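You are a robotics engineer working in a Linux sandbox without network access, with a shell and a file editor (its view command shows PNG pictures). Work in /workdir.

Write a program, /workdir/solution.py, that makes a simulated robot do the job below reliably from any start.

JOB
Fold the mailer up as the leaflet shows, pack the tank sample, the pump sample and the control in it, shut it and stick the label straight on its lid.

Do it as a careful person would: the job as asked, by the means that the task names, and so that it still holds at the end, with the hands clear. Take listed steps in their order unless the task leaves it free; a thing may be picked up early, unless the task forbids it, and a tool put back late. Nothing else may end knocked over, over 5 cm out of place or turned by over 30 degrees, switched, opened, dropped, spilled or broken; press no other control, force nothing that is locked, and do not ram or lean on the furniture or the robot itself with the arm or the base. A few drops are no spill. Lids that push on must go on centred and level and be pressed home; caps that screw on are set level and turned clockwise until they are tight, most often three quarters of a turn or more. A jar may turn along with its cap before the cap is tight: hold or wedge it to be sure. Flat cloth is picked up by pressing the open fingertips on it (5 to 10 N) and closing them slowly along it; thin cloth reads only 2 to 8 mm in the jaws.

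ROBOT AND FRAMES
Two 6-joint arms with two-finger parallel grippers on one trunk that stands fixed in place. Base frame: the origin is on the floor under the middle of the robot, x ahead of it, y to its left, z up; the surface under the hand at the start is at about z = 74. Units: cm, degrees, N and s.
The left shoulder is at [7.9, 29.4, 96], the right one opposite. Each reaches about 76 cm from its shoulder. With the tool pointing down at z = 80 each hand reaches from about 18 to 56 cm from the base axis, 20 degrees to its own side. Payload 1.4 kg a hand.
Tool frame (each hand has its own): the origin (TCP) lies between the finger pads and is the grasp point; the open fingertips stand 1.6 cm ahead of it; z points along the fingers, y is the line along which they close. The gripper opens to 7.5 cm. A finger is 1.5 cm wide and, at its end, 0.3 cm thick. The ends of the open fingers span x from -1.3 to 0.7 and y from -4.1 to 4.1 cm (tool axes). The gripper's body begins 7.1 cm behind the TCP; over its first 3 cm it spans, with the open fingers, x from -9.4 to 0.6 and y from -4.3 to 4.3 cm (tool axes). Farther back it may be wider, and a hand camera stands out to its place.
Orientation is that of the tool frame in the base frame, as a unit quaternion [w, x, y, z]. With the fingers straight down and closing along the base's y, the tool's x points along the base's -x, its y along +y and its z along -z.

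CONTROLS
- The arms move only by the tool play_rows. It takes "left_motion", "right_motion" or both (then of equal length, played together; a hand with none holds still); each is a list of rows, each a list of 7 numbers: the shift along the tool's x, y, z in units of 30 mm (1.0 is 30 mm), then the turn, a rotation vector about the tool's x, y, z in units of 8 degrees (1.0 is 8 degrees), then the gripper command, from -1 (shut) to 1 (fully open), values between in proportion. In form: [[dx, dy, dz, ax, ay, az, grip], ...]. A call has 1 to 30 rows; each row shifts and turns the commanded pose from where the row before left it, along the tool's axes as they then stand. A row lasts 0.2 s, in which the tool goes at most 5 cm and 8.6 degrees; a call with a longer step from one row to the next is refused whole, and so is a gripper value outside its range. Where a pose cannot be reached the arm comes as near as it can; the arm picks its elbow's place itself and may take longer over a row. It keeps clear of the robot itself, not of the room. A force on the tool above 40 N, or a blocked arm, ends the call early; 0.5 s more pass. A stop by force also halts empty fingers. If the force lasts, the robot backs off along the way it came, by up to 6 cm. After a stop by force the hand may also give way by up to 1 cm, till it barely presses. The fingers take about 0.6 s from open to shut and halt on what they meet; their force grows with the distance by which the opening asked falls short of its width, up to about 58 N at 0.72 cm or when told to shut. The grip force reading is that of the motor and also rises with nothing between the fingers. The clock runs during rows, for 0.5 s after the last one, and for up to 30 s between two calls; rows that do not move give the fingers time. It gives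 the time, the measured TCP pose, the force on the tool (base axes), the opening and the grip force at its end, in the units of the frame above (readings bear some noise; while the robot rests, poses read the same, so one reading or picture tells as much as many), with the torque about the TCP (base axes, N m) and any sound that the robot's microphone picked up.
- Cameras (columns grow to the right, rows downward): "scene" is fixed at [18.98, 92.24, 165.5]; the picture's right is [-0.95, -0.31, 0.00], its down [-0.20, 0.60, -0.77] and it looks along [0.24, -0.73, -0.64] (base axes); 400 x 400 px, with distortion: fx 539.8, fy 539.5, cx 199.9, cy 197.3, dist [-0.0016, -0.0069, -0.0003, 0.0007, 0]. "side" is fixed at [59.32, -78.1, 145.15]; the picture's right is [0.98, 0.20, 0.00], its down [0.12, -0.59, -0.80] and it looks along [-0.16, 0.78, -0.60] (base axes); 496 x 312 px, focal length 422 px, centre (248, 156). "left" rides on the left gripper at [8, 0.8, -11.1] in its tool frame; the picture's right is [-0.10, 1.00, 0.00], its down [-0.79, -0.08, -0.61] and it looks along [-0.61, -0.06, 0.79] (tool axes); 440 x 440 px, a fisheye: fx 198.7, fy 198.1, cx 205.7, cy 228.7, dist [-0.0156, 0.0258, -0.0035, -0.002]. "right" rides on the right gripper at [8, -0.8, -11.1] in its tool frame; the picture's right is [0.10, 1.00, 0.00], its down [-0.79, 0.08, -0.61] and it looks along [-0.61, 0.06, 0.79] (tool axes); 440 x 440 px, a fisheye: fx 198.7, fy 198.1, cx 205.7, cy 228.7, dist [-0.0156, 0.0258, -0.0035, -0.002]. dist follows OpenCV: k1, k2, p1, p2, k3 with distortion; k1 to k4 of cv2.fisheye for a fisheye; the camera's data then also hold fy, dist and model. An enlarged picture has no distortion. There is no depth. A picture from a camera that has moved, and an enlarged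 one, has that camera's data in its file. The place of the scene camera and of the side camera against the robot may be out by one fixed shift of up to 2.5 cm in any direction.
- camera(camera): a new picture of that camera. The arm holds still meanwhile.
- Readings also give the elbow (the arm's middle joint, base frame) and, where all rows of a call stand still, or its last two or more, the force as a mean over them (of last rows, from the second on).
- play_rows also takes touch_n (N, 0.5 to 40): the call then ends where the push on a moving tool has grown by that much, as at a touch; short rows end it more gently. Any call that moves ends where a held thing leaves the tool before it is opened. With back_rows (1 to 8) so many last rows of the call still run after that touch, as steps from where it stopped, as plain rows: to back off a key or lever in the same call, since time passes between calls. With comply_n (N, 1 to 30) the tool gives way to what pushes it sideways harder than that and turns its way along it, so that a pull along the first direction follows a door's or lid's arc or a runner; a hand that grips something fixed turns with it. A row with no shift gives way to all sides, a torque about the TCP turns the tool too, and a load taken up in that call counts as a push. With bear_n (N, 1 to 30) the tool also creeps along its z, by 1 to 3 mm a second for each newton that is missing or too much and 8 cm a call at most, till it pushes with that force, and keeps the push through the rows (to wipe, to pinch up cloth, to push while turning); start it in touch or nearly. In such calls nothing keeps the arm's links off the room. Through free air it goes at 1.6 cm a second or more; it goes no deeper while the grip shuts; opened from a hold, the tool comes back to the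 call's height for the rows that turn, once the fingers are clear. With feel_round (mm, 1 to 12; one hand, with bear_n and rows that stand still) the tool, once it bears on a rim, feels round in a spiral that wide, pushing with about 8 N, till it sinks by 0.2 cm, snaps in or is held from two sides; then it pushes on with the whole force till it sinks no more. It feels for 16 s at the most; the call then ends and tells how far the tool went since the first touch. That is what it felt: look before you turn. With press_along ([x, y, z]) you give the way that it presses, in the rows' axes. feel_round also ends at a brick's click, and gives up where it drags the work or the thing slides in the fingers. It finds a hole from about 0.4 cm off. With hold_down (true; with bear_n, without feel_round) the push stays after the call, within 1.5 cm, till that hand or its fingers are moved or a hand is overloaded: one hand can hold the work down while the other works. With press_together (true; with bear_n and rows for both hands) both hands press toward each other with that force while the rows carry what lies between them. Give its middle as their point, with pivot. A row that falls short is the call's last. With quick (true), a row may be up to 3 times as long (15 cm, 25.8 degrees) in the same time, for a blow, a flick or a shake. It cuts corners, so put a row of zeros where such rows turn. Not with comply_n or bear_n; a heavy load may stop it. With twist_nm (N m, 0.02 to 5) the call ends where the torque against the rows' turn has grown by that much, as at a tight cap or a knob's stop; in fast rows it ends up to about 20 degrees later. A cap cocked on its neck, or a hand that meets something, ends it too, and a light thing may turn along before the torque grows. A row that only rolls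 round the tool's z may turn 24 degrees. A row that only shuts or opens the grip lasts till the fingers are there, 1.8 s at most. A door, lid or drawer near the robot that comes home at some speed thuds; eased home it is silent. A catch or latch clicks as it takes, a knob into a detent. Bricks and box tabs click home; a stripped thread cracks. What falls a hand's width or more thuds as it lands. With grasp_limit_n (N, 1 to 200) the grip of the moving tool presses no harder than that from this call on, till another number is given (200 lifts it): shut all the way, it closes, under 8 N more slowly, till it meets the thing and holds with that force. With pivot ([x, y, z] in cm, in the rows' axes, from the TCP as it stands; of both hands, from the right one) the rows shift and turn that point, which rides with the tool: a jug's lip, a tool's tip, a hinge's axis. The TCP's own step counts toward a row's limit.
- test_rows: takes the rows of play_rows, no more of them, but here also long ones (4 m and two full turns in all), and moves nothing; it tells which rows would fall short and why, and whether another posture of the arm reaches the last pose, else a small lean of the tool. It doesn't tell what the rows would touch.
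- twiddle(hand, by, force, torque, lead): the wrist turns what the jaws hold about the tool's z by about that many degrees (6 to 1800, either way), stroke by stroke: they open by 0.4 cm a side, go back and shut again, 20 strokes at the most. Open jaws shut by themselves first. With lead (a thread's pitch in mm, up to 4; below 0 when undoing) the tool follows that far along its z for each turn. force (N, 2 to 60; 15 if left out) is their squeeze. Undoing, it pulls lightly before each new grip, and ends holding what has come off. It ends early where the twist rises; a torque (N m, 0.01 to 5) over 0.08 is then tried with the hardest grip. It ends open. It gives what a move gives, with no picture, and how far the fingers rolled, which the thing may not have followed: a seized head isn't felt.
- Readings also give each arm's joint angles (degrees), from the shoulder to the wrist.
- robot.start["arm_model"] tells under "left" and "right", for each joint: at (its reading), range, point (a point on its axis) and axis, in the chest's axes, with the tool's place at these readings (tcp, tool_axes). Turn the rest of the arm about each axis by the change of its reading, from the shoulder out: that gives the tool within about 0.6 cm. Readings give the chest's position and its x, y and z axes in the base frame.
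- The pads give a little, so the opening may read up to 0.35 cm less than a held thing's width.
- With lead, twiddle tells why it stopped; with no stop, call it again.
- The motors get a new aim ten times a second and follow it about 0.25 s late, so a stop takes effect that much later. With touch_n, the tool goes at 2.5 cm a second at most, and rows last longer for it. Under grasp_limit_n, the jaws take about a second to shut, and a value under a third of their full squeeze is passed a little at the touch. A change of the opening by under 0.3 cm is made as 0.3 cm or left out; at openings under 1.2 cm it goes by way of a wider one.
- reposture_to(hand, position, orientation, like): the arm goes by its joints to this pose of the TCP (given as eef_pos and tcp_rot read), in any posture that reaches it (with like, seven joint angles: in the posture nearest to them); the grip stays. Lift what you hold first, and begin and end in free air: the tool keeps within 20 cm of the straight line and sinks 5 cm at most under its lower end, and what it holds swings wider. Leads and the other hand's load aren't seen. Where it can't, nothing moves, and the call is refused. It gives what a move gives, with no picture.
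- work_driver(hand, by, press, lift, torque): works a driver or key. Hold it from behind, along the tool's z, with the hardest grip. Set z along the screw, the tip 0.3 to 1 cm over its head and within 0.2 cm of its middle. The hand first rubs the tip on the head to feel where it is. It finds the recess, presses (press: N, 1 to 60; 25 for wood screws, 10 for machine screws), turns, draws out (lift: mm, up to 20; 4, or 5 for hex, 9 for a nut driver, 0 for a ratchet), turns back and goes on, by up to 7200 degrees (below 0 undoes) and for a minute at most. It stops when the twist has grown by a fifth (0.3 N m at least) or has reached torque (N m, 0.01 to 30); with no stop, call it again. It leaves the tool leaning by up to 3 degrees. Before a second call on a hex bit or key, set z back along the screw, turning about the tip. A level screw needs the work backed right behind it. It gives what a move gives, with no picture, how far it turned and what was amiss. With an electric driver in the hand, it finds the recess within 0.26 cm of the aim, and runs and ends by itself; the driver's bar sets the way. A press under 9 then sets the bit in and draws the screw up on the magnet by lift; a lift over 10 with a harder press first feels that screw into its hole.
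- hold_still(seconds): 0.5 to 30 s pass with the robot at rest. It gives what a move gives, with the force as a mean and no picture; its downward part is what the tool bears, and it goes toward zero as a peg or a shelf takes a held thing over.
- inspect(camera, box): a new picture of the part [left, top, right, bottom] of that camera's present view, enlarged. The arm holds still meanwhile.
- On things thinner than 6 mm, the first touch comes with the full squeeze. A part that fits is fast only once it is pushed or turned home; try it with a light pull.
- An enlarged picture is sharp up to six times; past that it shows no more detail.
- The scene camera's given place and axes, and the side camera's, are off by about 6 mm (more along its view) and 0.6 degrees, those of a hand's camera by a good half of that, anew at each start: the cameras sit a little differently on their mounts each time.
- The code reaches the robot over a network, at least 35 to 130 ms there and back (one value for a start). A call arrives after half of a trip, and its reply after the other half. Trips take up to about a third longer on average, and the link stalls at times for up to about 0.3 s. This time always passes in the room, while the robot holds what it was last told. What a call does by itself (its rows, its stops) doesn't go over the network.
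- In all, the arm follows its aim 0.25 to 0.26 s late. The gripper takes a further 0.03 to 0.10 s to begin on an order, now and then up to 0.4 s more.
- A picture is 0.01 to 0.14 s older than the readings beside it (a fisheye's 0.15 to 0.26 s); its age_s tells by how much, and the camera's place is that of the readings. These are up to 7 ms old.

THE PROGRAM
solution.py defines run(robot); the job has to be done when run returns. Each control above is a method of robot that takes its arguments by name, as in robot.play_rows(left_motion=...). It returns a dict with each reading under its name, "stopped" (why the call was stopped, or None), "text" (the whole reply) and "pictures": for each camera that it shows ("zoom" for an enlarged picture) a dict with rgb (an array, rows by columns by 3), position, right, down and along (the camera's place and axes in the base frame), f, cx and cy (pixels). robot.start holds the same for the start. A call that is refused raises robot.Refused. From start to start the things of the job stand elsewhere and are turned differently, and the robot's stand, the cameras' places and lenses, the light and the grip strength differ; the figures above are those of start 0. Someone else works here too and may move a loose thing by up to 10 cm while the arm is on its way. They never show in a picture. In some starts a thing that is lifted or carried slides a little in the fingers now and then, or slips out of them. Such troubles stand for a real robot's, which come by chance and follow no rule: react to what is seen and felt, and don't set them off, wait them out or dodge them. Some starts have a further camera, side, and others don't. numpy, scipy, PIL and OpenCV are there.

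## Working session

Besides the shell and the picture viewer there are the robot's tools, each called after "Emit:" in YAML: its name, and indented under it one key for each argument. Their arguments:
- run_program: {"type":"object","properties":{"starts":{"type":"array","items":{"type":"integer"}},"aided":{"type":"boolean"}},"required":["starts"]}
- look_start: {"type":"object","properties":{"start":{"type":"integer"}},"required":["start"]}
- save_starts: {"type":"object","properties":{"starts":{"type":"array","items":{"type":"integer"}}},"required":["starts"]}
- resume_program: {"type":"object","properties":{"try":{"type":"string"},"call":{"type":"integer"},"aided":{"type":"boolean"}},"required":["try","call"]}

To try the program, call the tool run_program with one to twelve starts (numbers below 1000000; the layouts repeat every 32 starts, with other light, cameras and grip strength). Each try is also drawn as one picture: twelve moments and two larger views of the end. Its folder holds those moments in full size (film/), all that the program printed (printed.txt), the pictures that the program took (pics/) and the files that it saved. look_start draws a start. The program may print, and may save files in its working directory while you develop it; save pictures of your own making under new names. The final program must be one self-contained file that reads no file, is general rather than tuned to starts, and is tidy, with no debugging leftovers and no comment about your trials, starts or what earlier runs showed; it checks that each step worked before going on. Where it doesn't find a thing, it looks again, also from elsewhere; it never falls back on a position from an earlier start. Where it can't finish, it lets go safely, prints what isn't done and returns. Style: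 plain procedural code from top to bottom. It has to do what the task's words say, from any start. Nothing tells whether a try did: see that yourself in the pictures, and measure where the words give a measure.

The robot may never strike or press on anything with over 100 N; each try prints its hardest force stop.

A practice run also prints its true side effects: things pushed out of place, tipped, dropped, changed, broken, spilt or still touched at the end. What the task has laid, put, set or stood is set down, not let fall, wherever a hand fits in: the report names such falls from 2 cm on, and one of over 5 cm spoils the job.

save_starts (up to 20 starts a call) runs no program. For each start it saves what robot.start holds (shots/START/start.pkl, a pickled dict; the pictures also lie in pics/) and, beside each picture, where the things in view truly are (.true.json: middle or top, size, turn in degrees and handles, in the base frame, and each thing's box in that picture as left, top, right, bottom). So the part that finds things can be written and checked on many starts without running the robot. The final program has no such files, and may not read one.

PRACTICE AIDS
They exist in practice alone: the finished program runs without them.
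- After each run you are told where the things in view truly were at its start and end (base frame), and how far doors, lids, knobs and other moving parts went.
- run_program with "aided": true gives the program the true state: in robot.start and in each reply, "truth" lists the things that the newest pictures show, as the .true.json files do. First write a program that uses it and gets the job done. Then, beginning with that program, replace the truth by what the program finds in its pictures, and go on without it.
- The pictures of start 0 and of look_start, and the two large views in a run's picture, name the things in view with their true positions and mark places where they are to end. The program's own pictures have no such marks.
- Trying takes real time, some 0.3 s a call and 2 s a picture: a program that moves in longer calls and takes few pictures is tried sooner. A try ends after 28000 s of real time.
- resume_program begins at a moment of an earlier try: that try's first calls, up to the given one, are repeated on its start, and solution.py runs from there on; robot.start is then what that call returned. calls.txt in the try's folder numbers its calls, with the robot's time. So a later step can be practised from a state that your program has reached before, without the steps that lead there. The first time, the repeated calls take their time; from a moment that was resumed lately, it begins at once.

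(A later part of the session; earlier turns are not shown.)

```bash
cd /workdir; ls; wc -l src/*.py dev.py; cat src/e_fold.py
```

```text
__pycache__
calan.py
calan2.py
calan3.py
dev.py
ex.py
fing.py
fitcoll.py
kin.py
lib.py
mont.py
old_dev.py
old_fold_v1.py
pics
pics.sh
planB.py
planC.py
planD.py
pp.sh
runs
shots
solution.py
src
st
st_a.pkl
start0
t.py
t_find.py
t_top.py
v
vis.py
  325 src/a_core.py
  235 src/b_cam.py
   70 src/c_survey.py
   60 src/d_mailer.py
  276 src/e_fold.py
  153 dev.py
 1119 total


# ---------------------------------------------------------------- folding

# Rows for which a crease is kept folded, so that it takes its set.
DWELL = 24


def lerp(a, b, count):
    return [tuple(np.add(a, np.subtract(b, a) * k / count)) for k in range(1, count + 1)]


def pry_front_wall(hand):
    """One fingertip pins the base, the other one takes the wall's edge and lifts it by rocking the hand."""
    start, x = K['folds'].get('front', 0.0), 3.5 * ACROSS[hand]
    inset = min(2.0, 7.1 - 5.72 * cos(start))
    pin = place(x, inset - 5.15, CARD)

    def rocked(degrees):
        return tool(way(0, -sin(degrees - 2.3), -cos(degrees - 2.3)), way(ACROSS[hand], 0, 0))

    def edge(fold):
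        return vec(inset + 5.72 * cos(fold), 5.72 * sin(fold))

    def bearing(fold):
        return np.degrees(np.arctan2(*edge(fold)[::-1]))

    finger = 1 if rocked(0)[:, 1] @ way(0, 1, 0) > 0 else -1
    follow(hand, [tip_at(pin + 5 * UP, rocked(0), OPEN, finger), tip_at(pin + 1.5 * UP, rocked(0), OPEN, finger)])
    follow(hand, [tip_at(pin + 0.7 * UP, rocked(0), OPEN, finger)], speed=0.4)
    settle(hand)
    K['contact'][hand] = vec(0, finger * (1.5 if start < 4 else 3.5), 1.6)
    follow(hand, [tip_at(pin, rocked(0), OPEN, finger)] * 2, speed=0.4, push=-16 * UP)
    follow(hand, [(*tip_at(pin, rocked(0), edge(start)[0], finger)[:2], 0)], grasp_limit_n=12, rest=1)
    K['contact'][hand] = vec(0, finger * 3.3, 1.6)
    stops = []
    for fold in np.linspace(start, start + (24 if start < 4 else 46), 7)[1:]:
        rock = bearing(fold) - bearing(start)
        stops.append((*tip_at(pin, rocked(rock), edge(fold) @ vec(cos(rock), sin(rock)), finger)[:2], 0))
    sh('shut',hand,finger)
    follow(hand, stops, push=-26 * UP, turning=4)
    sh('rocked',hand,finger);angles()
    follow(hand, [tip_at(pin, rocked(rock), width(hand), finger)], push=-3 * UP, grasp_limit_n=200)
    follow(hand, [tip_at(pin + 0.3 * UP, rocked(rock), OPEN, finger), tip_at(pin + 8 * UP, rocked(rock / 2), OPEN, finger)], push=0)
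    K['contact'][hand] = vec(0, 0, 1.6)


def wall_grip(hand, x, fold, lean=0.0, opening=0, height=4.0, base=None):
    """The stop at which a hand holds the front wall from above, leaning outward."""
    origin, axes = panel_frame('front', {'front': fold}, base)
    side = ACROSS[hand]
    return origin + axes @ vec(x, -5.15 - height, 0), axes @ tool((-side * sin(lean), cos(lean), 0), (side, 0, 0)), opening


def leaning(hand, outward, forward=0.0, camera=(0, -1, 0)):
    """Tool axes with the hand leaning out to its own side and the fingers pointing toward the lid by so many degrees."""
    return tool(way(-ACROSS[hand] * np.tan(np.radians(outward)), np.tan(np.radians(forward)), -1), way(*camera))


def hold_down(hand, x, y, R, force=18):
    spot = place(x, y, CARD)
    follow(hand, [tip_at(spot + 8 * UP, R), tip_at(spot + UP, R)])
    follow(hand, [tip_at(spot, R)], speed=0.5)
    shift(hand, 0, push=-force * UP)


def let_up(hand, height=9):
    shift(hand, 0.3 * UP, push=0)
    shift(hand, height * UP)


def take_wall(hand, x, lean, fold):
    """Take the front wall by its faces, from above."""
    p, R, _ = wall_grip(hand, x, fold, lean, height=3.6)
    up = panel_frame('front', {'front': fold})[1] @ vec(0, -1, 0)
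    follow(hand, [(p + 4.5 * up + 5 * UP, R, 3.5), (p + 4.5 * up, R, 3.5)])
    follow(hand, [(p + 0.5 * up, R, 3.5)], speed=1.5)
    settle(hand)
    follow(hand, [(p, R, 3.5), (p, R, 0)], rest=2)


def note_grip(hand):
    """Keep where the holding hand is in the mailer's frame. Under a push the arm gives a little more than it reads."""
    (origin, axes), (p, R) = frame_of(K['pose']), where(hand)
    K['grip'] = axes.T @ (p - 0.06 * K['push'][hand][:3] - origin), axes.T @ R


def carrying(base):
    """The stop at which the holding hand has the mailer's base at a frame."""
    origin, axes = base
    return origin + axes @ K['grip'][0], axes @ K['grip'][1], 0


def aloft(pose, height, roll, pitch=0.0):
    """The base's frame when it is lifted, rolled left side up and pitched about its front crease."""
    origin, axes = frame_of(pose)
    rolled = axes @ spin((0, 1, 0), roll)
    pitched = rolled @ spin((1, 0, 0), pitch)
    return origin + height * UP + (rolled - pitched) @ vec(0, -5.15, 0), pitched


def back_grip(fold, base, opening=0, out=0.0):
    """The stop at which the left hand has the back wall's corner between its fingers, from the side."""
    origin, axes = panel_frame('back', {'back': fold}, base)
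    R = axes @ tool((cos(28), -sin(28), 0), (0, -1, 0))
    return origin + axes @ vec(-7.7, 10, 0) - out * R[:, 2], R, opening


def side_tool(hand, lean, tilt=21.0, base=None):
    """Tool axes with the jaws closing across the mailer, the hand leaning out to its own side and toward the front."""
    axes = frame_of(K['pose'])[1] if base is None else base[1]
    return axes @ tool((-ACROSS[hand] * sin(lean) * cos(tilt), sin(tilt), -cos(lean) * cos(tilt)), (0, -1, 0))


def lifted(hand, part):
    """The base's frame when it is so far on the way up, with the hand's side higher."""
    return aloft(K['pose'], 8 * part, -10 * part * ACROSS[hand])


def side_stop(hand, lift, outer, over, a, b, lean=None, opening=None, gap=0.0):
    """The stop at which the fingertips lie on the inner and the outer side wall, a and b from the strip between them."""
    side, base = ACROSS[hand], lifted(hand, lift)
    folds = {hand + ' outer': outer, hand + ' top': over / 2, hand + ' inner': over / 2}
    upper = on_panel(hand + ' inner', side * (15.24 + a), 0, -CARD / 2 - gap, folds, base)
    chord = (upper - on_panel(hand + ' outer', side * (14.6 - b), 0, -CARD / 2, folds, base)) @ base[1]
    lean = np.degrees(np.arctan2(chord[2], -side * chord[0])) if lean is None else lean
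    R = side_tool(hand, lean, np.interp(over, (20, 110), (21, 33)), base)
    finger = 1 if R[:, 1] @ base[1] @ vec(-side * cos(lean), 0, sin(lean)) > 0 else -1
    return tip_at(upper, R, np.linalg.norm(chord) if opening is None else opening, finger)


def upright_tool(hand, outward, forward=0.0):
    """Tool axes with the jaws closing from front to back and the camera on the hand's own side."""
    return leaning(hand, outward, forward, (ACROSS[hand], 0, 0))


def raise_walls(site):
    """Tip the blank up by its front wall, take the back wall from the side and fold it well over. That hand keeps its hold."""
    def both(x, yaw, front, back, roll, height, opening=0, out=0):
        base = aloft(site + (x, 0, yaw), height, roll)
        return wall_grip('right', 5, front, 20, 0, 3.6, base), back_grip(back, base, opening, out)

    def together(steps, **options):
        stops = [both(*step) for step in steps]
        assert play({'right': [s[0] for s in stops], 'left': [s[1] for s in stops]}, **options)

    take_wall('right', 5, 20, K['folds']['front'] + 8)
    tipped, nearly, down = (-3, 31, 68, 0, 26, 6.6), (-1, 10, 75, 50, 10, 2.6), (0, 0, 75, 80, 0, 0)
    assert follow('right', [wall_grip('right', 5, 68, 20, 0, 3.6)] + [both(-3, 31, 68, 0, roll, height)[0] for roll, height in ((0, 0.5), (2, 2), (12, 4.3), (26, 6.6))], speed=1.5, turning=4, rest=1)
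    settle('right')
    shift('right', 0)
    p, R, _ = both(*tipped, 5, 8.5)[1]
    assert follow('left', by_joints('left', (p + 6 * UP, R, 5)) + [(p, R, 5)])
    together([(*tipped, 5, 0)], speed=2)
    together([(*tipped, 0, 0)], rest=2)
    assert width('left') > 0.1
    together(lerp(tipped, nearly, 4) + lerp(nearly, down, 3), speed=2, turning=6, rest=1)
    K['pose'], base = site, frame_of(site)
    p, R, _ = both(*down)[0]
    follow('right', [(p, R, 3), (p, R, 3), (p - 6 * R[:, 2], R, 3), (p - 6 * R[:, 2] + way(14, 0, 3), R, 3)])
    assert follow('left', [back_grip(fold, base) for fold in (95, 115, 130)], push=5 * way(0, -0.5, -1), turning=6, rest=DWELL)
    follow('left', [back_grip(fold, base) for fold in (115, 100, 88)], push=-8 * UP, turning=6)


# Points on the lower part of a finger, from its pad outward, in the tool frame.
FINGER_END = np.array([(x, y, 1.6 - up) for up in np.arange(0, 4.1, 0.25) for x, y in (
    (0.65, 0), (-0.55 - 0.86 * up, 0), (0.65, 0.2 + 0.186 * up + 0.24 * max(up - 2.85, 0)), (-0.55 - 0.86 * up, 0.2 + 0.07 * up))])


def touching(name, x, y, R, folds, fingers=(1, -1)):
    """Where the fingertips are when the given fingers, with their tips over a point of a panel, just touch its outside."""
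    origin, axes = panel_frame(name, folds)
    tip = origin + axes @ vec(x, y, 0)
    points = (tip + np.vstack([FINGER_END * (1, f, 1) - (0, 0, 1.6) for f in fingers]) @ R.T - origin) @ axes
    outline = np.float32(PANELS[name][3])
    depth = max(z for u, v, z in points if cv2.pointPolygonTest(outline, (u, v), False) >= 0)
    return tip - (depth + CARD / 2) * axes[:, 2]


def crease_front_wall(hand, most=160):
    """Press the front wall down onto the base with the shut fingers, so that it will stand upright by itself."""
    def stop(fold):
        R = upright_tool(hand, 15, np.interp(fold, (90, 150), (24, 12)))
        return tip_at(touching('front', 3 * ACROSS[hand], -9.4, R, {'front': fold}), R)

    start = K['folds']['front'] - 15
    p, R, _ = stop(start)
    assert follow(hand, by_joints(hand, (p - 5 * R[:, 2], R, SHUT)) + [(p, R, SHUT)], speed=3)
    assert follow(hand, [stop(fold) for fold in np.linspace(start, 120, 6)[1:]], speed=1.2, push=way(0, 2, -1))
    assert follow(hand, [stop(fold) for fold in np.linspace(120, most, 4)[1:]], speed=1, push=way(0, 3, -9), rest=DWELL);look(hand);st('pressed',False)
    follow(hand, [stop(fold) for fold in (140, 120, 100, 90, 80, 70)], speed=1, push=0)
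    shift(hand, -5 * K['goal'][hand][1][:, 2])


def back_ear_stop(hand, fold):
    name, R = hand + ' back ear', side_tool(hand, 45, np.interp(fold, (30, 140), (6, 39)))
    return tip_at(touching(name, ACROSS[hand] * 11.9, 7.4, R, {name: fold, 'back': 88}), R)


def front_ear_stop(hand, fold, backing):
    """The rear finger is low on the ear, so that the wall stays up. Past 50 degrees the other one goes in front of the wall."""
    name, R = hand + ' front ear', upright_tool(hand, np.interp(fold, (0, 30, 90, 140), (36, 45, 45, 31)), np.interp(fold, (50, 100), (20, 0)))
    rear = 1 if R[:, 1] @ way(0, 1, 0) > 0 else -1
    tip = touching(name, ACROSS[hand] * np.interp(fold, (20, 80, 140), (12.4, 11.2, 11.7)), -6.8, R, {name: fold, 'front': 87}, (rear,))
    return tip_at(tip, R, max(SHUT, (tip - place(0, -backing, 0)) @ way(0, 1, 0) * np.interp(fold, (75, 100), (0, 1))), rear)


def fold_back_ear(hand, most=154):
    """Sweep the ear round with the shut fingers till it lies near its wall, and hold it there a moment."""
    start = K['folds'].get(hand + ' back ear', 0) - 25
    p, R, _ = back_ear_stop(hand, start)
    assert follow(hand, by_joints(hand, (p - 6 * R[:, 2] + 2 * UP, R, SHUT)) + [(p - 4 * R[:, 2], R, SHUT), (p, R, SHUT)], speed=3)
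    for a, b in ((start, 70), (70, 125), (125, most)):
        assert follow(hand, [back_ear_stop(hand, fold) for fold in np.linspace(a, b, 6)[1:]], speed=1, rest=DWELL * (b == most),
                      push=(1 + b / 100) * panel_frame(hand + ' back ear', {hand + ' back ear': b})[1][:, 2])
    look(hand);st('ear',False)
    p, R, _ = back_ear_stop(hand, 62)
    follow(hand, [back_ear_stop(hand, fold) for fold in (135, 115, 95, 78, 62)], speed=1, push=0)
    follow(hand, [(p - 6 * R[:, 2], R, SHUT)])


def fold_front_ear(hand, most=146):
    """Sweep the ear round with one finger and pinch it toward its wall, which that stands upright."""
    start = K['folds'].get(hand + ' front ear', 0) - 35
    p, R, wide = front_ear_stop(hand, start, 7)
    assert follow(hand, by_joints(hand, (p - 6 * R[:, 2] + 2 * UP, R, wide)) + [(p - 4 * R[:, 2], R, wide), (p, R, wide)], speed=3)
    assert follow(hand, [front_ear_stop(hand, fold, 7) for fold in np.linspace(start, 50, 5)[1:]], speed=1, push=way(-ACROSS[hand], 0.5, 0))
    assert follow(hand, [front_ear_stop(hand, fold, 7) for fold in (62, 75, 88, 100)], speed=1, push=2 * way(-ACROSS[hand], 0, 0), rest=1)
    assert follow(hand, [front_ear_stop(hand, *step) for step in lerp((100, 7), (most, 5.2), 4)], speed=0.7, rest=DWELL, push=1.5 * way(-ACROSS[hand], 0, 0))
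    look(hand);st('ear',False)
    follow(hand, [front_ear_stop(hand, *step) for step in lerp((most, 5.2), (110, 5.2), 2) + lerp((110, 5.2), (100, 7), 3)], speed=0.4, push=0)
    p, R, wide = front_ear_stop(hand, 100, 7)
    p = p + way(2 * ACROSS[hand], 0, 0)
    follow(hand, [(p, R, wide), (p - 8 * R[:, 2], R, wide)])


def raise_side(hand):
    """Lift the mailer, get the upper finger under the side's flat strip and set the mailer down, so that the strip folds up."""
    other = OTHER[hand]
    under, touch = (1, 0, 0, 3.6, 0, 60, 5, 3.0), (0.7, 10, 6, 3.8, 0, 58, 5, 0.2)
    half, level = (0.3, 42, 12, 4, 0, 55, 5, 0.2), (0, 65, 12, 4, 0, 53, 5, 0.2)
    p, R, _ = side_stop(hand, 1, 0, 0, 8, 0, 60, 5, 3.0)
    assert follow(hand, by_joints(hand, (p + 5 * UP, R, 5)))
    follow(other, [carrying(aloft(K['pose'], 1.5, 0)), carrying(lifted(hand, 1))], push=0, turning=3, speed=1.5, rest=1)
    follow(hand, [(p, R, 5)], speed=2);look(hand);st('lifted',False)
    follow(hand, [side_stop(hand, *under)], speed=2)
    steps = lerp(under, touch, 2) + lerp(touch, half, 3) + lerp(half, level, 2)
    assert play({hand: [side_stop(hand, *step) for step in steps], other: [carrying(lifted(hand, step[0])) for step in steps]}, speed=1.2)
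    shift(other, 0, push=-10 * UP);look(hand);st('level',False)


def roll_over(hand):
    """Stand the side wall up, turn its inner half over with the upper finger and squeeze the two halves together."""
    side = ACROSS[hand]
    follow(hand, [side_stop(hand, 0, fold, 10, 4, 0, 54, 5, 0.2) for fold in (77, 88)], speed=1.2, push=2 * way(-side, 0, 0))
    for a, b in (((10, 55), (50, 52)), ((50, 52), (90, 45))):
        follow(hand, [side_stop(hand, 0, 90, over, 4, 0, lean, 5.4, 0.1) for over, lean in lerp(a, b, 3)], speed=1,
               push=4 * way(-side * cos(b[0]), 0, -sin(b[0])), rest=1);look(hand);st(str(b),False)
    for a, b in ((90, 125), (125, 155), (155, 180)):
        follow(hand, [side_stop(hand, 0, 90, over, 4, 3.8) for over in np.linspace(a, b, 4)[1:]], speed=1, turning=4,
               push=-(3 + 4 * sin(b)) * UP, rest=1);look(hand);st(str(b),False)


def let_go(hand):
    shift(hand, 0, push=0)
    set_jaws(hand, 3)
    shift(hand, -8 * K['goal'][hand][1][:, 2])
    shift(hand, way(ACROSS[hand] * 8, 0, 2))


def slide(hand, pose):
    """Slide the mailer to a pose by the wall that is held."""
    follow(hand, [carrying(aloft(K['pose'], 0.3, 0))], push=0)
    assert follow(hand, [carrying(aloft(pose, 0.3, 0))], speed=2, turning=5)
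    follow(hand, [carrying(frame_of(pose))], push=-10 * UP, rest=1)
    K['pose'] = pose
```

```bash
cd /workdir; cat src/a_core.py src/d_mailer.py
```

```text
"""Fold a roll-end mailer, pack three sample jars in it, shut it and label it."""
import cv2
import numpy as np
from scipy.ndimage import map_coordinates
from scipy.optimize import least_squares
from scipy.spatial.transform import Rotation

HANDS = ('left', 'right')
SIDE = {'left': 1, 'right': -1}
OTHER = {'left': 'right', 'right': 'left'}
TABLE = 74.0
UP = np.array([0.0, 0.0, 1.0])
JOINTS = [0, 1, 3, 4, 5, 6]
STIFFNESS = np.array([80, 80, 80, 17, 12, 12])
OPEN, SHUT = 7.5, 0.08

# All that the program knows: readings, commanded poses, calibration and the mailer's state.
K = {}


class Trouble(Exception):
    """A step that cannot be finished."""


# ---------------------------------------------------------------- geometry

def vec(*v):
    return np.array(v, float)


def unit(v):
    v = np.asarray(v, float)
    return v / np.linalg.norm(v)


def cross(a, b):
    return np.array([a[1] * b[2] - a[2] * b[1], a[2] * b[0] - a[0] * b[2], a[0] * b[1] - a[1] * b[0]])


def turn(v):
    """Rotation matrix of a rotation vector."""
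    return cv2.Rodrigues(np.asarray(v, float))[0]


def spin(axis, degrees):
    return turn(unit(axis) * np.radians(degrees))


def rotvec(R):
    v = vec(R[2, 1] - R[1, 2], R[0, 2] - R[2, 0], R[1, 0] - R[0, 1]) / 2
    s, c = np.linalg.norm(v), (np.trace(R) - 1) / 2
    if c < -0.9:
        return Rotation.from_matrix(R).as_rotvec()
    return v if s < 1e-9 else v * np.arctan2(s, c) / s


def angle_between(A, B):
    return np.degrees(np.linalg.norm(rotvec(A.T @ B)))


def wrap(degrees):
    return (degrees + 180) % 360 - 180


def sin(degrees):
    return np.sin(np.radians(degrees))


def cos(degrees):
    return np.cos(np.radians(degrees))


def tool(fingers, camera_side):
    """Tool axes from the way the fingers point and the side that the hand camera is on."""
    z = unit(fingers)
    x = unit(np.asarray(camera_side, float) - z * np.dot(camera_side, z))
    return np.column_stack([x, cross(z, x), z])


# ---------------------------------------------------------------- arm model

def read_arm(model, chest):
    u, _, v = np.linalg.svd(np.array(model['tool_axes']).T)
    return dict(at=np.radians(model['at'])[JOINTS], range=np.radians(model['range'])[JOINTS],
                point=np.array(model['point'])[JOINTS] + chest, axis=[unit(model['axis'][j]) for j in JOINTS],
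                tcp=np.array(model['tcp']) + chest, axes=u @ v)


def forward(hand, q):
    """Nominal tool pose for joint angles, with each joint's point and axis."""
    arm = K['arm'][hand]
    R, t = np.eye(3), np.zeros(3)
    points, axes = np.empty((6, 3)), np.empty((6, 3))
    for j in range(6):
        p, a = arm['point'][j], arm['axis'][j]
        points[j], axes[j] = R @ p + t, R @ a
        Q = turn(a * (q[j] - arm['at'][j]))
        t = t + R @ (p - Q @ p)
        R = R @ Q
    return R @ arm['tcp'] + t, R @ arm['axes'], points, axes


def inverse(hand, p, R, q):
    """Joint angles for a nominal pose, and by how much (cm) they miss it."""
    limits = K['arm'][hand]['range']
    for _ in range(40):
        a, A, points, axes = forward(hand, q)
        error = np.r_[p - a, 15 * rotvec(R @ A.T)]
        if np.linalg.norm(error) < 0.02:
            break
        J = np.vstack([np.cross(axes, a - points).T, 15 * axes.T])
        step = np.linalg.solve(J.T @ J + 0.3 * np.eye(6), J.T @ error)
        new = np.clip(q + step * min(1, 0.4 / np.abs(step).max()), limits[:, 0], limits[:, 1])
        if np.abs(new - q).max() < 1e-4:
            break
        q = new
    return q, np.linalg.norm(error)


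# An arm's error: joint offsets, shift and turn of its mount, give of the joints under their
# own weight, shift and turn of the hand camera. These are the values to expect and their spread.
ERROR_MEAN = np.r_[np.zeros(6), 0, 0, 0, 0, -0.018, 0, np.radians([0, 0.05, 0.1, 0.3, 0.15, 0]), np.zeros(6)]
ERROR_SPREAD = np.r_[np.radians([0.6, 0.9, 1.2, 4.5, 2.5, 2.5]), 1.2, 0.6, 0.4, 0.006, 0.012, 0.004,
                     np.radians([0.001, 0.05, 0.15, 0.2, 0.2, 0.001]), 0.35, 0.35, 0.4, 0.006, 0.006, 0.006]


def weight_torques(points, axes, p, R):
    masses = ((1.2, (points[1] + points[2]) / 2), (0.9, (points[2] + points[3]) / 2),
              (0.45, (points[3] + points[4]) / 2), (0.4, points[5]), (0.7, p + R @ vec(-4, 0, -10)))
    torques = np.zeros(6)
    for j in range(1, 6):
        arm = sum(m * (c - points[j]) for m, c in masses[j - 1:])
        torques[j] = 0.0981 * (arm[0] * axes[j][1] - arm[1] * axes[j][0])
    return torques


def true_pose(hand, p, R, q, error=None):
    """Where the tool truly is when it reads (p, R) at joint angles q."""
    e = K['error'][hand] if error is None else error
    a, A, points, axes = forward(hand, q)
    b, B, _, _ = forward(hand, q + e[:6] + e[12:18] * weight_torques(points, axes, a, A))
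    mount, foot = turn(e[9:12]), K['arm'][hand]['point'][0]
    return foot + e[6:9] + mount @ (b + p - a - foot), mount @ B @ A.T @ R


def reading_for(hand, p, R, q):
    """The reading at which the tool truly is at (p, R), with its joint angles and their miss."""
    a, A, _, _ = forward(hand, q)
    for _ in range(4):
        b, B = true_pose(hand, a, A, q)
        if np.linalg.norm(p - b) + 0.25 * angle_between(B, R) < 0.03:
            return a, A, q, 0.0
        a, A = a + p - b, R @ B.T @ A
        q, miss = inverse(hand, a, A, q)
    return a, A, q, miss


def reading(hand):
    r = K['last']
    w, x, y, z = r[hand + '_tcp_rot']
    return (np.array(r[hand + '_eef_pos'], float), Rotation.from_quat([x, y, z, w]).as_matrix(),
            np.radians(r[hand + '_joint angles'])[JOINTS])


def where(hand):
    return true_pose(hand, *reading(hand))


def width(hand):
    return K['last'][hand + '_width']


def posture(hand, p, R):
    """Joint angles at which the tool truly is at a pose, and by how much they miss it."""
    foot = K['arm'][hand]['point'][0]
    start = np.radians([-SIDE[hand] * np.degrees(np.arctan2(p[1] - foot[1], p[0] - foot[0])), 35, 100, 30, 90, 0])
    return reading_for(hand, p, R, start)[2:]


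def slack(hand, p, R):
    """Degrees that the joints have left at a pose; below 0 if it is out of reach."""
    q, miss = posture(hand, p, R)
    if miss > 0.1:
        return -10 * miss
    limits = K['arm'][hand]['range']
    room = np.degrees(np.minimum(q - limits[:, 0], limits[:, 1] - q))
    return (room - [0, 0, 12, 0, 8, 0]).min()


# ---------------------------------------------------------------- moving

def call(name, **arguments):
    reply = getattr(K['robot'], name)(**arguments)
    if 't' in reply:
        K['last'] = {key: value for key, value in reply.items() if key != 'pictures'}
    return reply


def begin(robot):
    start = robot.start
    K.clear()
    K.update(robot=robot, last=start, command={}, goal={}, push={}, trim={}, folds={}, contact={hand: vec(0, 0, 1.6) for hand in HANDS}, opening={hand: OPEN for hand in HANDS},
             arm={hand: read_arm(start['arm_model'][hand], np.array(start['chest position'])) for hand in HANDS},
             error={hand: ERROR_MEAN.copy() for hand in HANDS},
             pose=None, lie=0, lies={}, sights=[], tips={}, mount={}, fixed={})
    for hand in HANDS:
        resume_from_reading(hand)


def resume_from_reading(hand):
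    K['command'][hand] = reading(hand)
    K['goal'][hand] = where(hand)
    K['push'][hand], K['trim'][hand] = np.zeros(6), np.zeros(3)


def give(hand, q, push):
    """The shift and turn by which the soft arm has to be sent beyond a pose to push there with a force and a moment."""
    p, R, points, axes = forward(hand, q)
    bend = (np.cross(axes, p + R @ K['contact'][hand] - points) @ push[:3] / 100 + axes @ push[3:]) / STIFFNESS
    return np.r_[bend @ np.cross(axes, p - points), bend @ axes]


def play(paths, speed=4.0, turning=8.0, rest=0, push=None, **options):
    """Move hands together through equally many true poses (p, R, opening or None); speeds are per row.

    A hand's push (N) is built up on the way to the first pose and stays. Returns whether all rows ran as asked."""
    hands = list(paths)
    rows, marks = {hand: [] for hand in hands}, {hand: [] for hand in hands}
    goal, command, opening = dict(K['goal']), dict(K['command']), dict(K['opening'])
    pushed = dict(K['push'])
    push = dict(pushed, **{hand: np.r_[force, np.zeros(6)][:6] for hand, force in (push or {}).items()})

    def add_row(hand, p, R, force):
        a, A, q = command[hand]
        b, B, q, _ = reading_for(hand, p + K['trim'][hand], R, q)
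        beyond = give(hand, q, force)
        shift, twist = A.T @ (b + beyond[:3] - a), np.degrees(rotvec(A.T @ turn(beyond[3:]) @ B))
        part = min(1, 4.95 / max(np.linalg.norm(shift), 1e-6), 8.55 / max(np.linalg.norm(twist), 1e-6))
        command[hand] = a + A @ shift * part, A @ turn(np.radians(twist) * part), q
        grip = float(np.clip(opening[hand] / OPEN * 2 - 1, -1, 1))
        rows[hand].append([*(shift * part / 3).tolist(), *(twist * part / 8).tolist(), grip])
        marks[hand].append((command[hand], (p, R), opening[hand], force))

    for stops in zip(*paths.values()):
        count = 1
        for hand, (p, R, _) in zip(hands, stops):
            count = max(count, np.linalg.norm(p - goal[hand][0]) / speed, angle_between(goal[hand][1], R) / turning,
                        np.linalg.norm(push[hand] - pushed[hand]) / 5)
        count = int(np.ceil(count - 1e-6))
        for hand, (p, R, wide) in zip(hands, stops):
            a, A = goal[hand]
            opening[hand] = opening[hand] if wide is None else wide
            for f in np.arange(1, count + 1) / count:
                K['trim'][hand] = K['trim'][hand] * np.exp(-np.linalg.norm(p - a) / count / 8)
                add_row(hand, a + (p - a) * f, A @ turn(rotvec(A.T @ R) * f), pushed[hand] + (push[hand] - pushed[hand]) * f)
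            goal[hand], pushed[hand] = (p, R), push[hand]
    for hand in hands:
        rows[hand] += [[0.0] * 6 + rows[hand][-1][6:]] * rest
        marks[hand] += marks[hand][-1:] * rest
    total = len(rows[hands[0]])
    for first in range(0, total, 30):
        reply = call('play_rows', **{hand + '_motion': rows[hand][first:first + 30] for hand in hands}, **options)
        cut = bool(reply['stopped']) or 'out of reach' in reply['text']
        for hand in hands:
            K['command'][hand], K['goal'][hand], K['opening'][hand], K['push'][hand] = marks[hand][min(first + 30, total) - 1]
            if cut or 'bear_n' in options:
                resume_from_reading(hand)
        if cut:
            return False
    return True


def follow(hand, stops, push=None, **options):
    return play({hand: stops}, push=None if push is None else {hand: push}, **options)


def move(hand, p, R=None, opening=None, **options):
    return follow(hand, [(p, K['goal'][hand][1] if R is None else R, opening)], **options)


def shift(hand, by, **options):
    return move(hand, K['goal'][hand][0] + by, **options)


def set_jaws(hand, opening, rest=2, **options):
    return move(hand, K['goal'][hand][0], None, opening, rest=rest, **options)


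def by_joints(hand, stop):
    """Stops that lead to a stop with all joints turning evenly."""
    a, (b, _) = K['command'][hand][2], posture(hand, *stop[:2])
    postures = np.linspace(a, b, int(np.abs(b - a).max() / 0.15) + 2)[1:-1]
    return [(*true_pose(hand, *forward(hand, q)[:2], q), stop[2]) for q in postures] + [stop]


def realign(hand):
    """After a stop only the robot knows the commanded pose. Set it anew, with the hand in free air."""
    p, R, _ = K['command'][hand]
    x, y, z, w = Rotation.from_matrix(R).as_quat().tolist()
    try:
        call('reposture_to', hand=hand, position=p.tolist(), orientation=[w, x, y, z], like=K['last'][hand + '_joint angles'])
    except K['robot'].Refused:
        resume_from_reading(hand)


def settle(hand):
    """Take out what the joints' friction has left between a free hand and its goal, for the moves nearby."""
    miss = K['goal'][hand][0] - where(hand)[0]
    if np.linalg.norm(miss) < 0.8:
        K['trim'][hand] = K['trim'][hand] + miss


def lag(hand):
    """The shift and turn from where a hand is to its goal."""
    (p, R), (a, A) = K['goal'][hand], where(hand)
    return np.r_[p - a, rotvec(R @ A.T)]


def needed_push(hand, most):
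    """The push that would bring a loaded hand to its goal, up to a force."""
    soft = np.column_stack([give(hand, K['command'][hand][2], load) for load in np.eye(6)])
    scale = vec(1, 1, 1, 0.05, 0.05, 0.05)
    A = soft * scale / scale[:, None]
    push = K['push'][hand] + scale * np.linalg.solve(A.T @ A + 1e-4 * np.eye(6), A.T @ (lag(hand) / scale))
    return push * min(1, most / np.linalg.norm(push[:3]))


# ---------------------------------------------------------------- the mailer's panels

def both_sides(half):
    return half + [(-x, y) for x, y in half[::-1]]


# Each panel on the flat blank: what it hangs on, a point of its crease, the way outward from it, and its outline.
PANELS = {'base': (None, (0, 0), (0, 0), both_sides([(8.79, -5.15), (8.79, 5.15)])),
          'front': ('base', (0, -5.15), (0, -1), both_sides([(8.5, -10.87), (8.5, -5.15)])),
          'back': ('base', (0, 5.15), (0, 1), both_sides([(8.5, 5.15), (8.5, 10.95)])),
          'lid': ('back', (0, 10.95), (0, 1), both_sides([(7.7, 10.95), (7.7, 20.9)])),
          'tuck': ('lid', (0, 20.9), (0, 1), both_sides([(7.27, 20.9), (7.27, 23.7), (7.1, 24.55), (6.62, 25.28),
                                                         (5.9, 25.76), (5.07, 25.93)]))}
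for side_name, s_ in (('right', 1), ('left', -1)):
    for name_, parent_, hinge_, outline_ in (
            ('front ear', 'front', (8.48, -8), [(8.48, -10.7), (10.67, -10.53), (13.2, -9.07), (13.2, -5.78), (8.48, -5.45)]),
            ('back ear', 'back', (8.48, 8), [(8.48, 5.45), (13.2, 5.78), (13.2, 9.07), (10.67, 10.53), (8.48, 10.7)]),
            ('outer', 'base', (8.79, 0), [(8.79, -5.25), (14.6, -5.25), (14.6, 5.25), (8.79, 5.25)]),
            ('top', side_name + ' outer', (14.6, 0), [(14.6, -4.9), (15.24, -4.85), (15.24, 4.85), (14.6, 4.9)]),
            ('inner', side_name + ' top', (15.24, 0), [(15.24, -4.82), (20.88, -4.53), (20.88, 4.53), (15.24, 4.82)]),
            ('wing', 'lid', (7.64, 16), [(7.64, 11.2), (8.9, 11.45), (9.95, 12.1), (11.0, 13.1), (11.9, 14.25),
                                         (12.6, 15.35), (12.6, 18.41), (7.64, 20.25)])):
        PANELS[side_name + ' ' + name_] = (parent_, (s_ * hinge_[0], hinge_[1]), (s_, 0), [(s_ * x, y) for x, y in outline_][::s_])
ACROSS = {'right': 1, 'left': -1}
SPRING = 20


def panel_frame(name, folds=None, base=None):
    """Origin and axes that take a point of the flat blank (z from the card's middle) to where it is on a panel."""
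    parent, hinge, outward, _ = PANELS[name]
    if parent is None:
        origin, axes = frame_of(K['pose']) if base is None else base
        return origin + axes[:, 2] * CARD / 2, axes
    origin, axes = panel_frame(parent, folds, base)
    angle = folds[name] if folds and name in folds else K['folds'].get(name, 0.0)
    fold, hinge = spin((outward[1], -outward[0], 0), angle), vec(*hinge, 0)
    return origin + axes @ (hinge - fold @ hinge), axes @ fold


def on_panel(name, x, y, z=0.0, folds=None, base=None):
    origin, axes = panel_frame(name, folds, base)
    return origin + axes @ vec(x, y, z)


def place(x, y, z):
    """A point given in the mailer's frame."""
    origin, axes = frame_of(K['pose'])
    return origin + axes @ vec(x, y, z)


def way(x, y, z):
    """A direction given in the mailer's frame."""
    return frame_of(K['pose'])[1] @ vec(x, y, z)


def tip_at(point, R, opening=SHUT, finger=0, depth=1.6):
    """The stop at which a fingertip (finger 1 or -1 by its side along the tool's y, 0 for the middle) is at a point."""
    return point - R @ vec(0, finger * opening / 2, depth), R, opening
```

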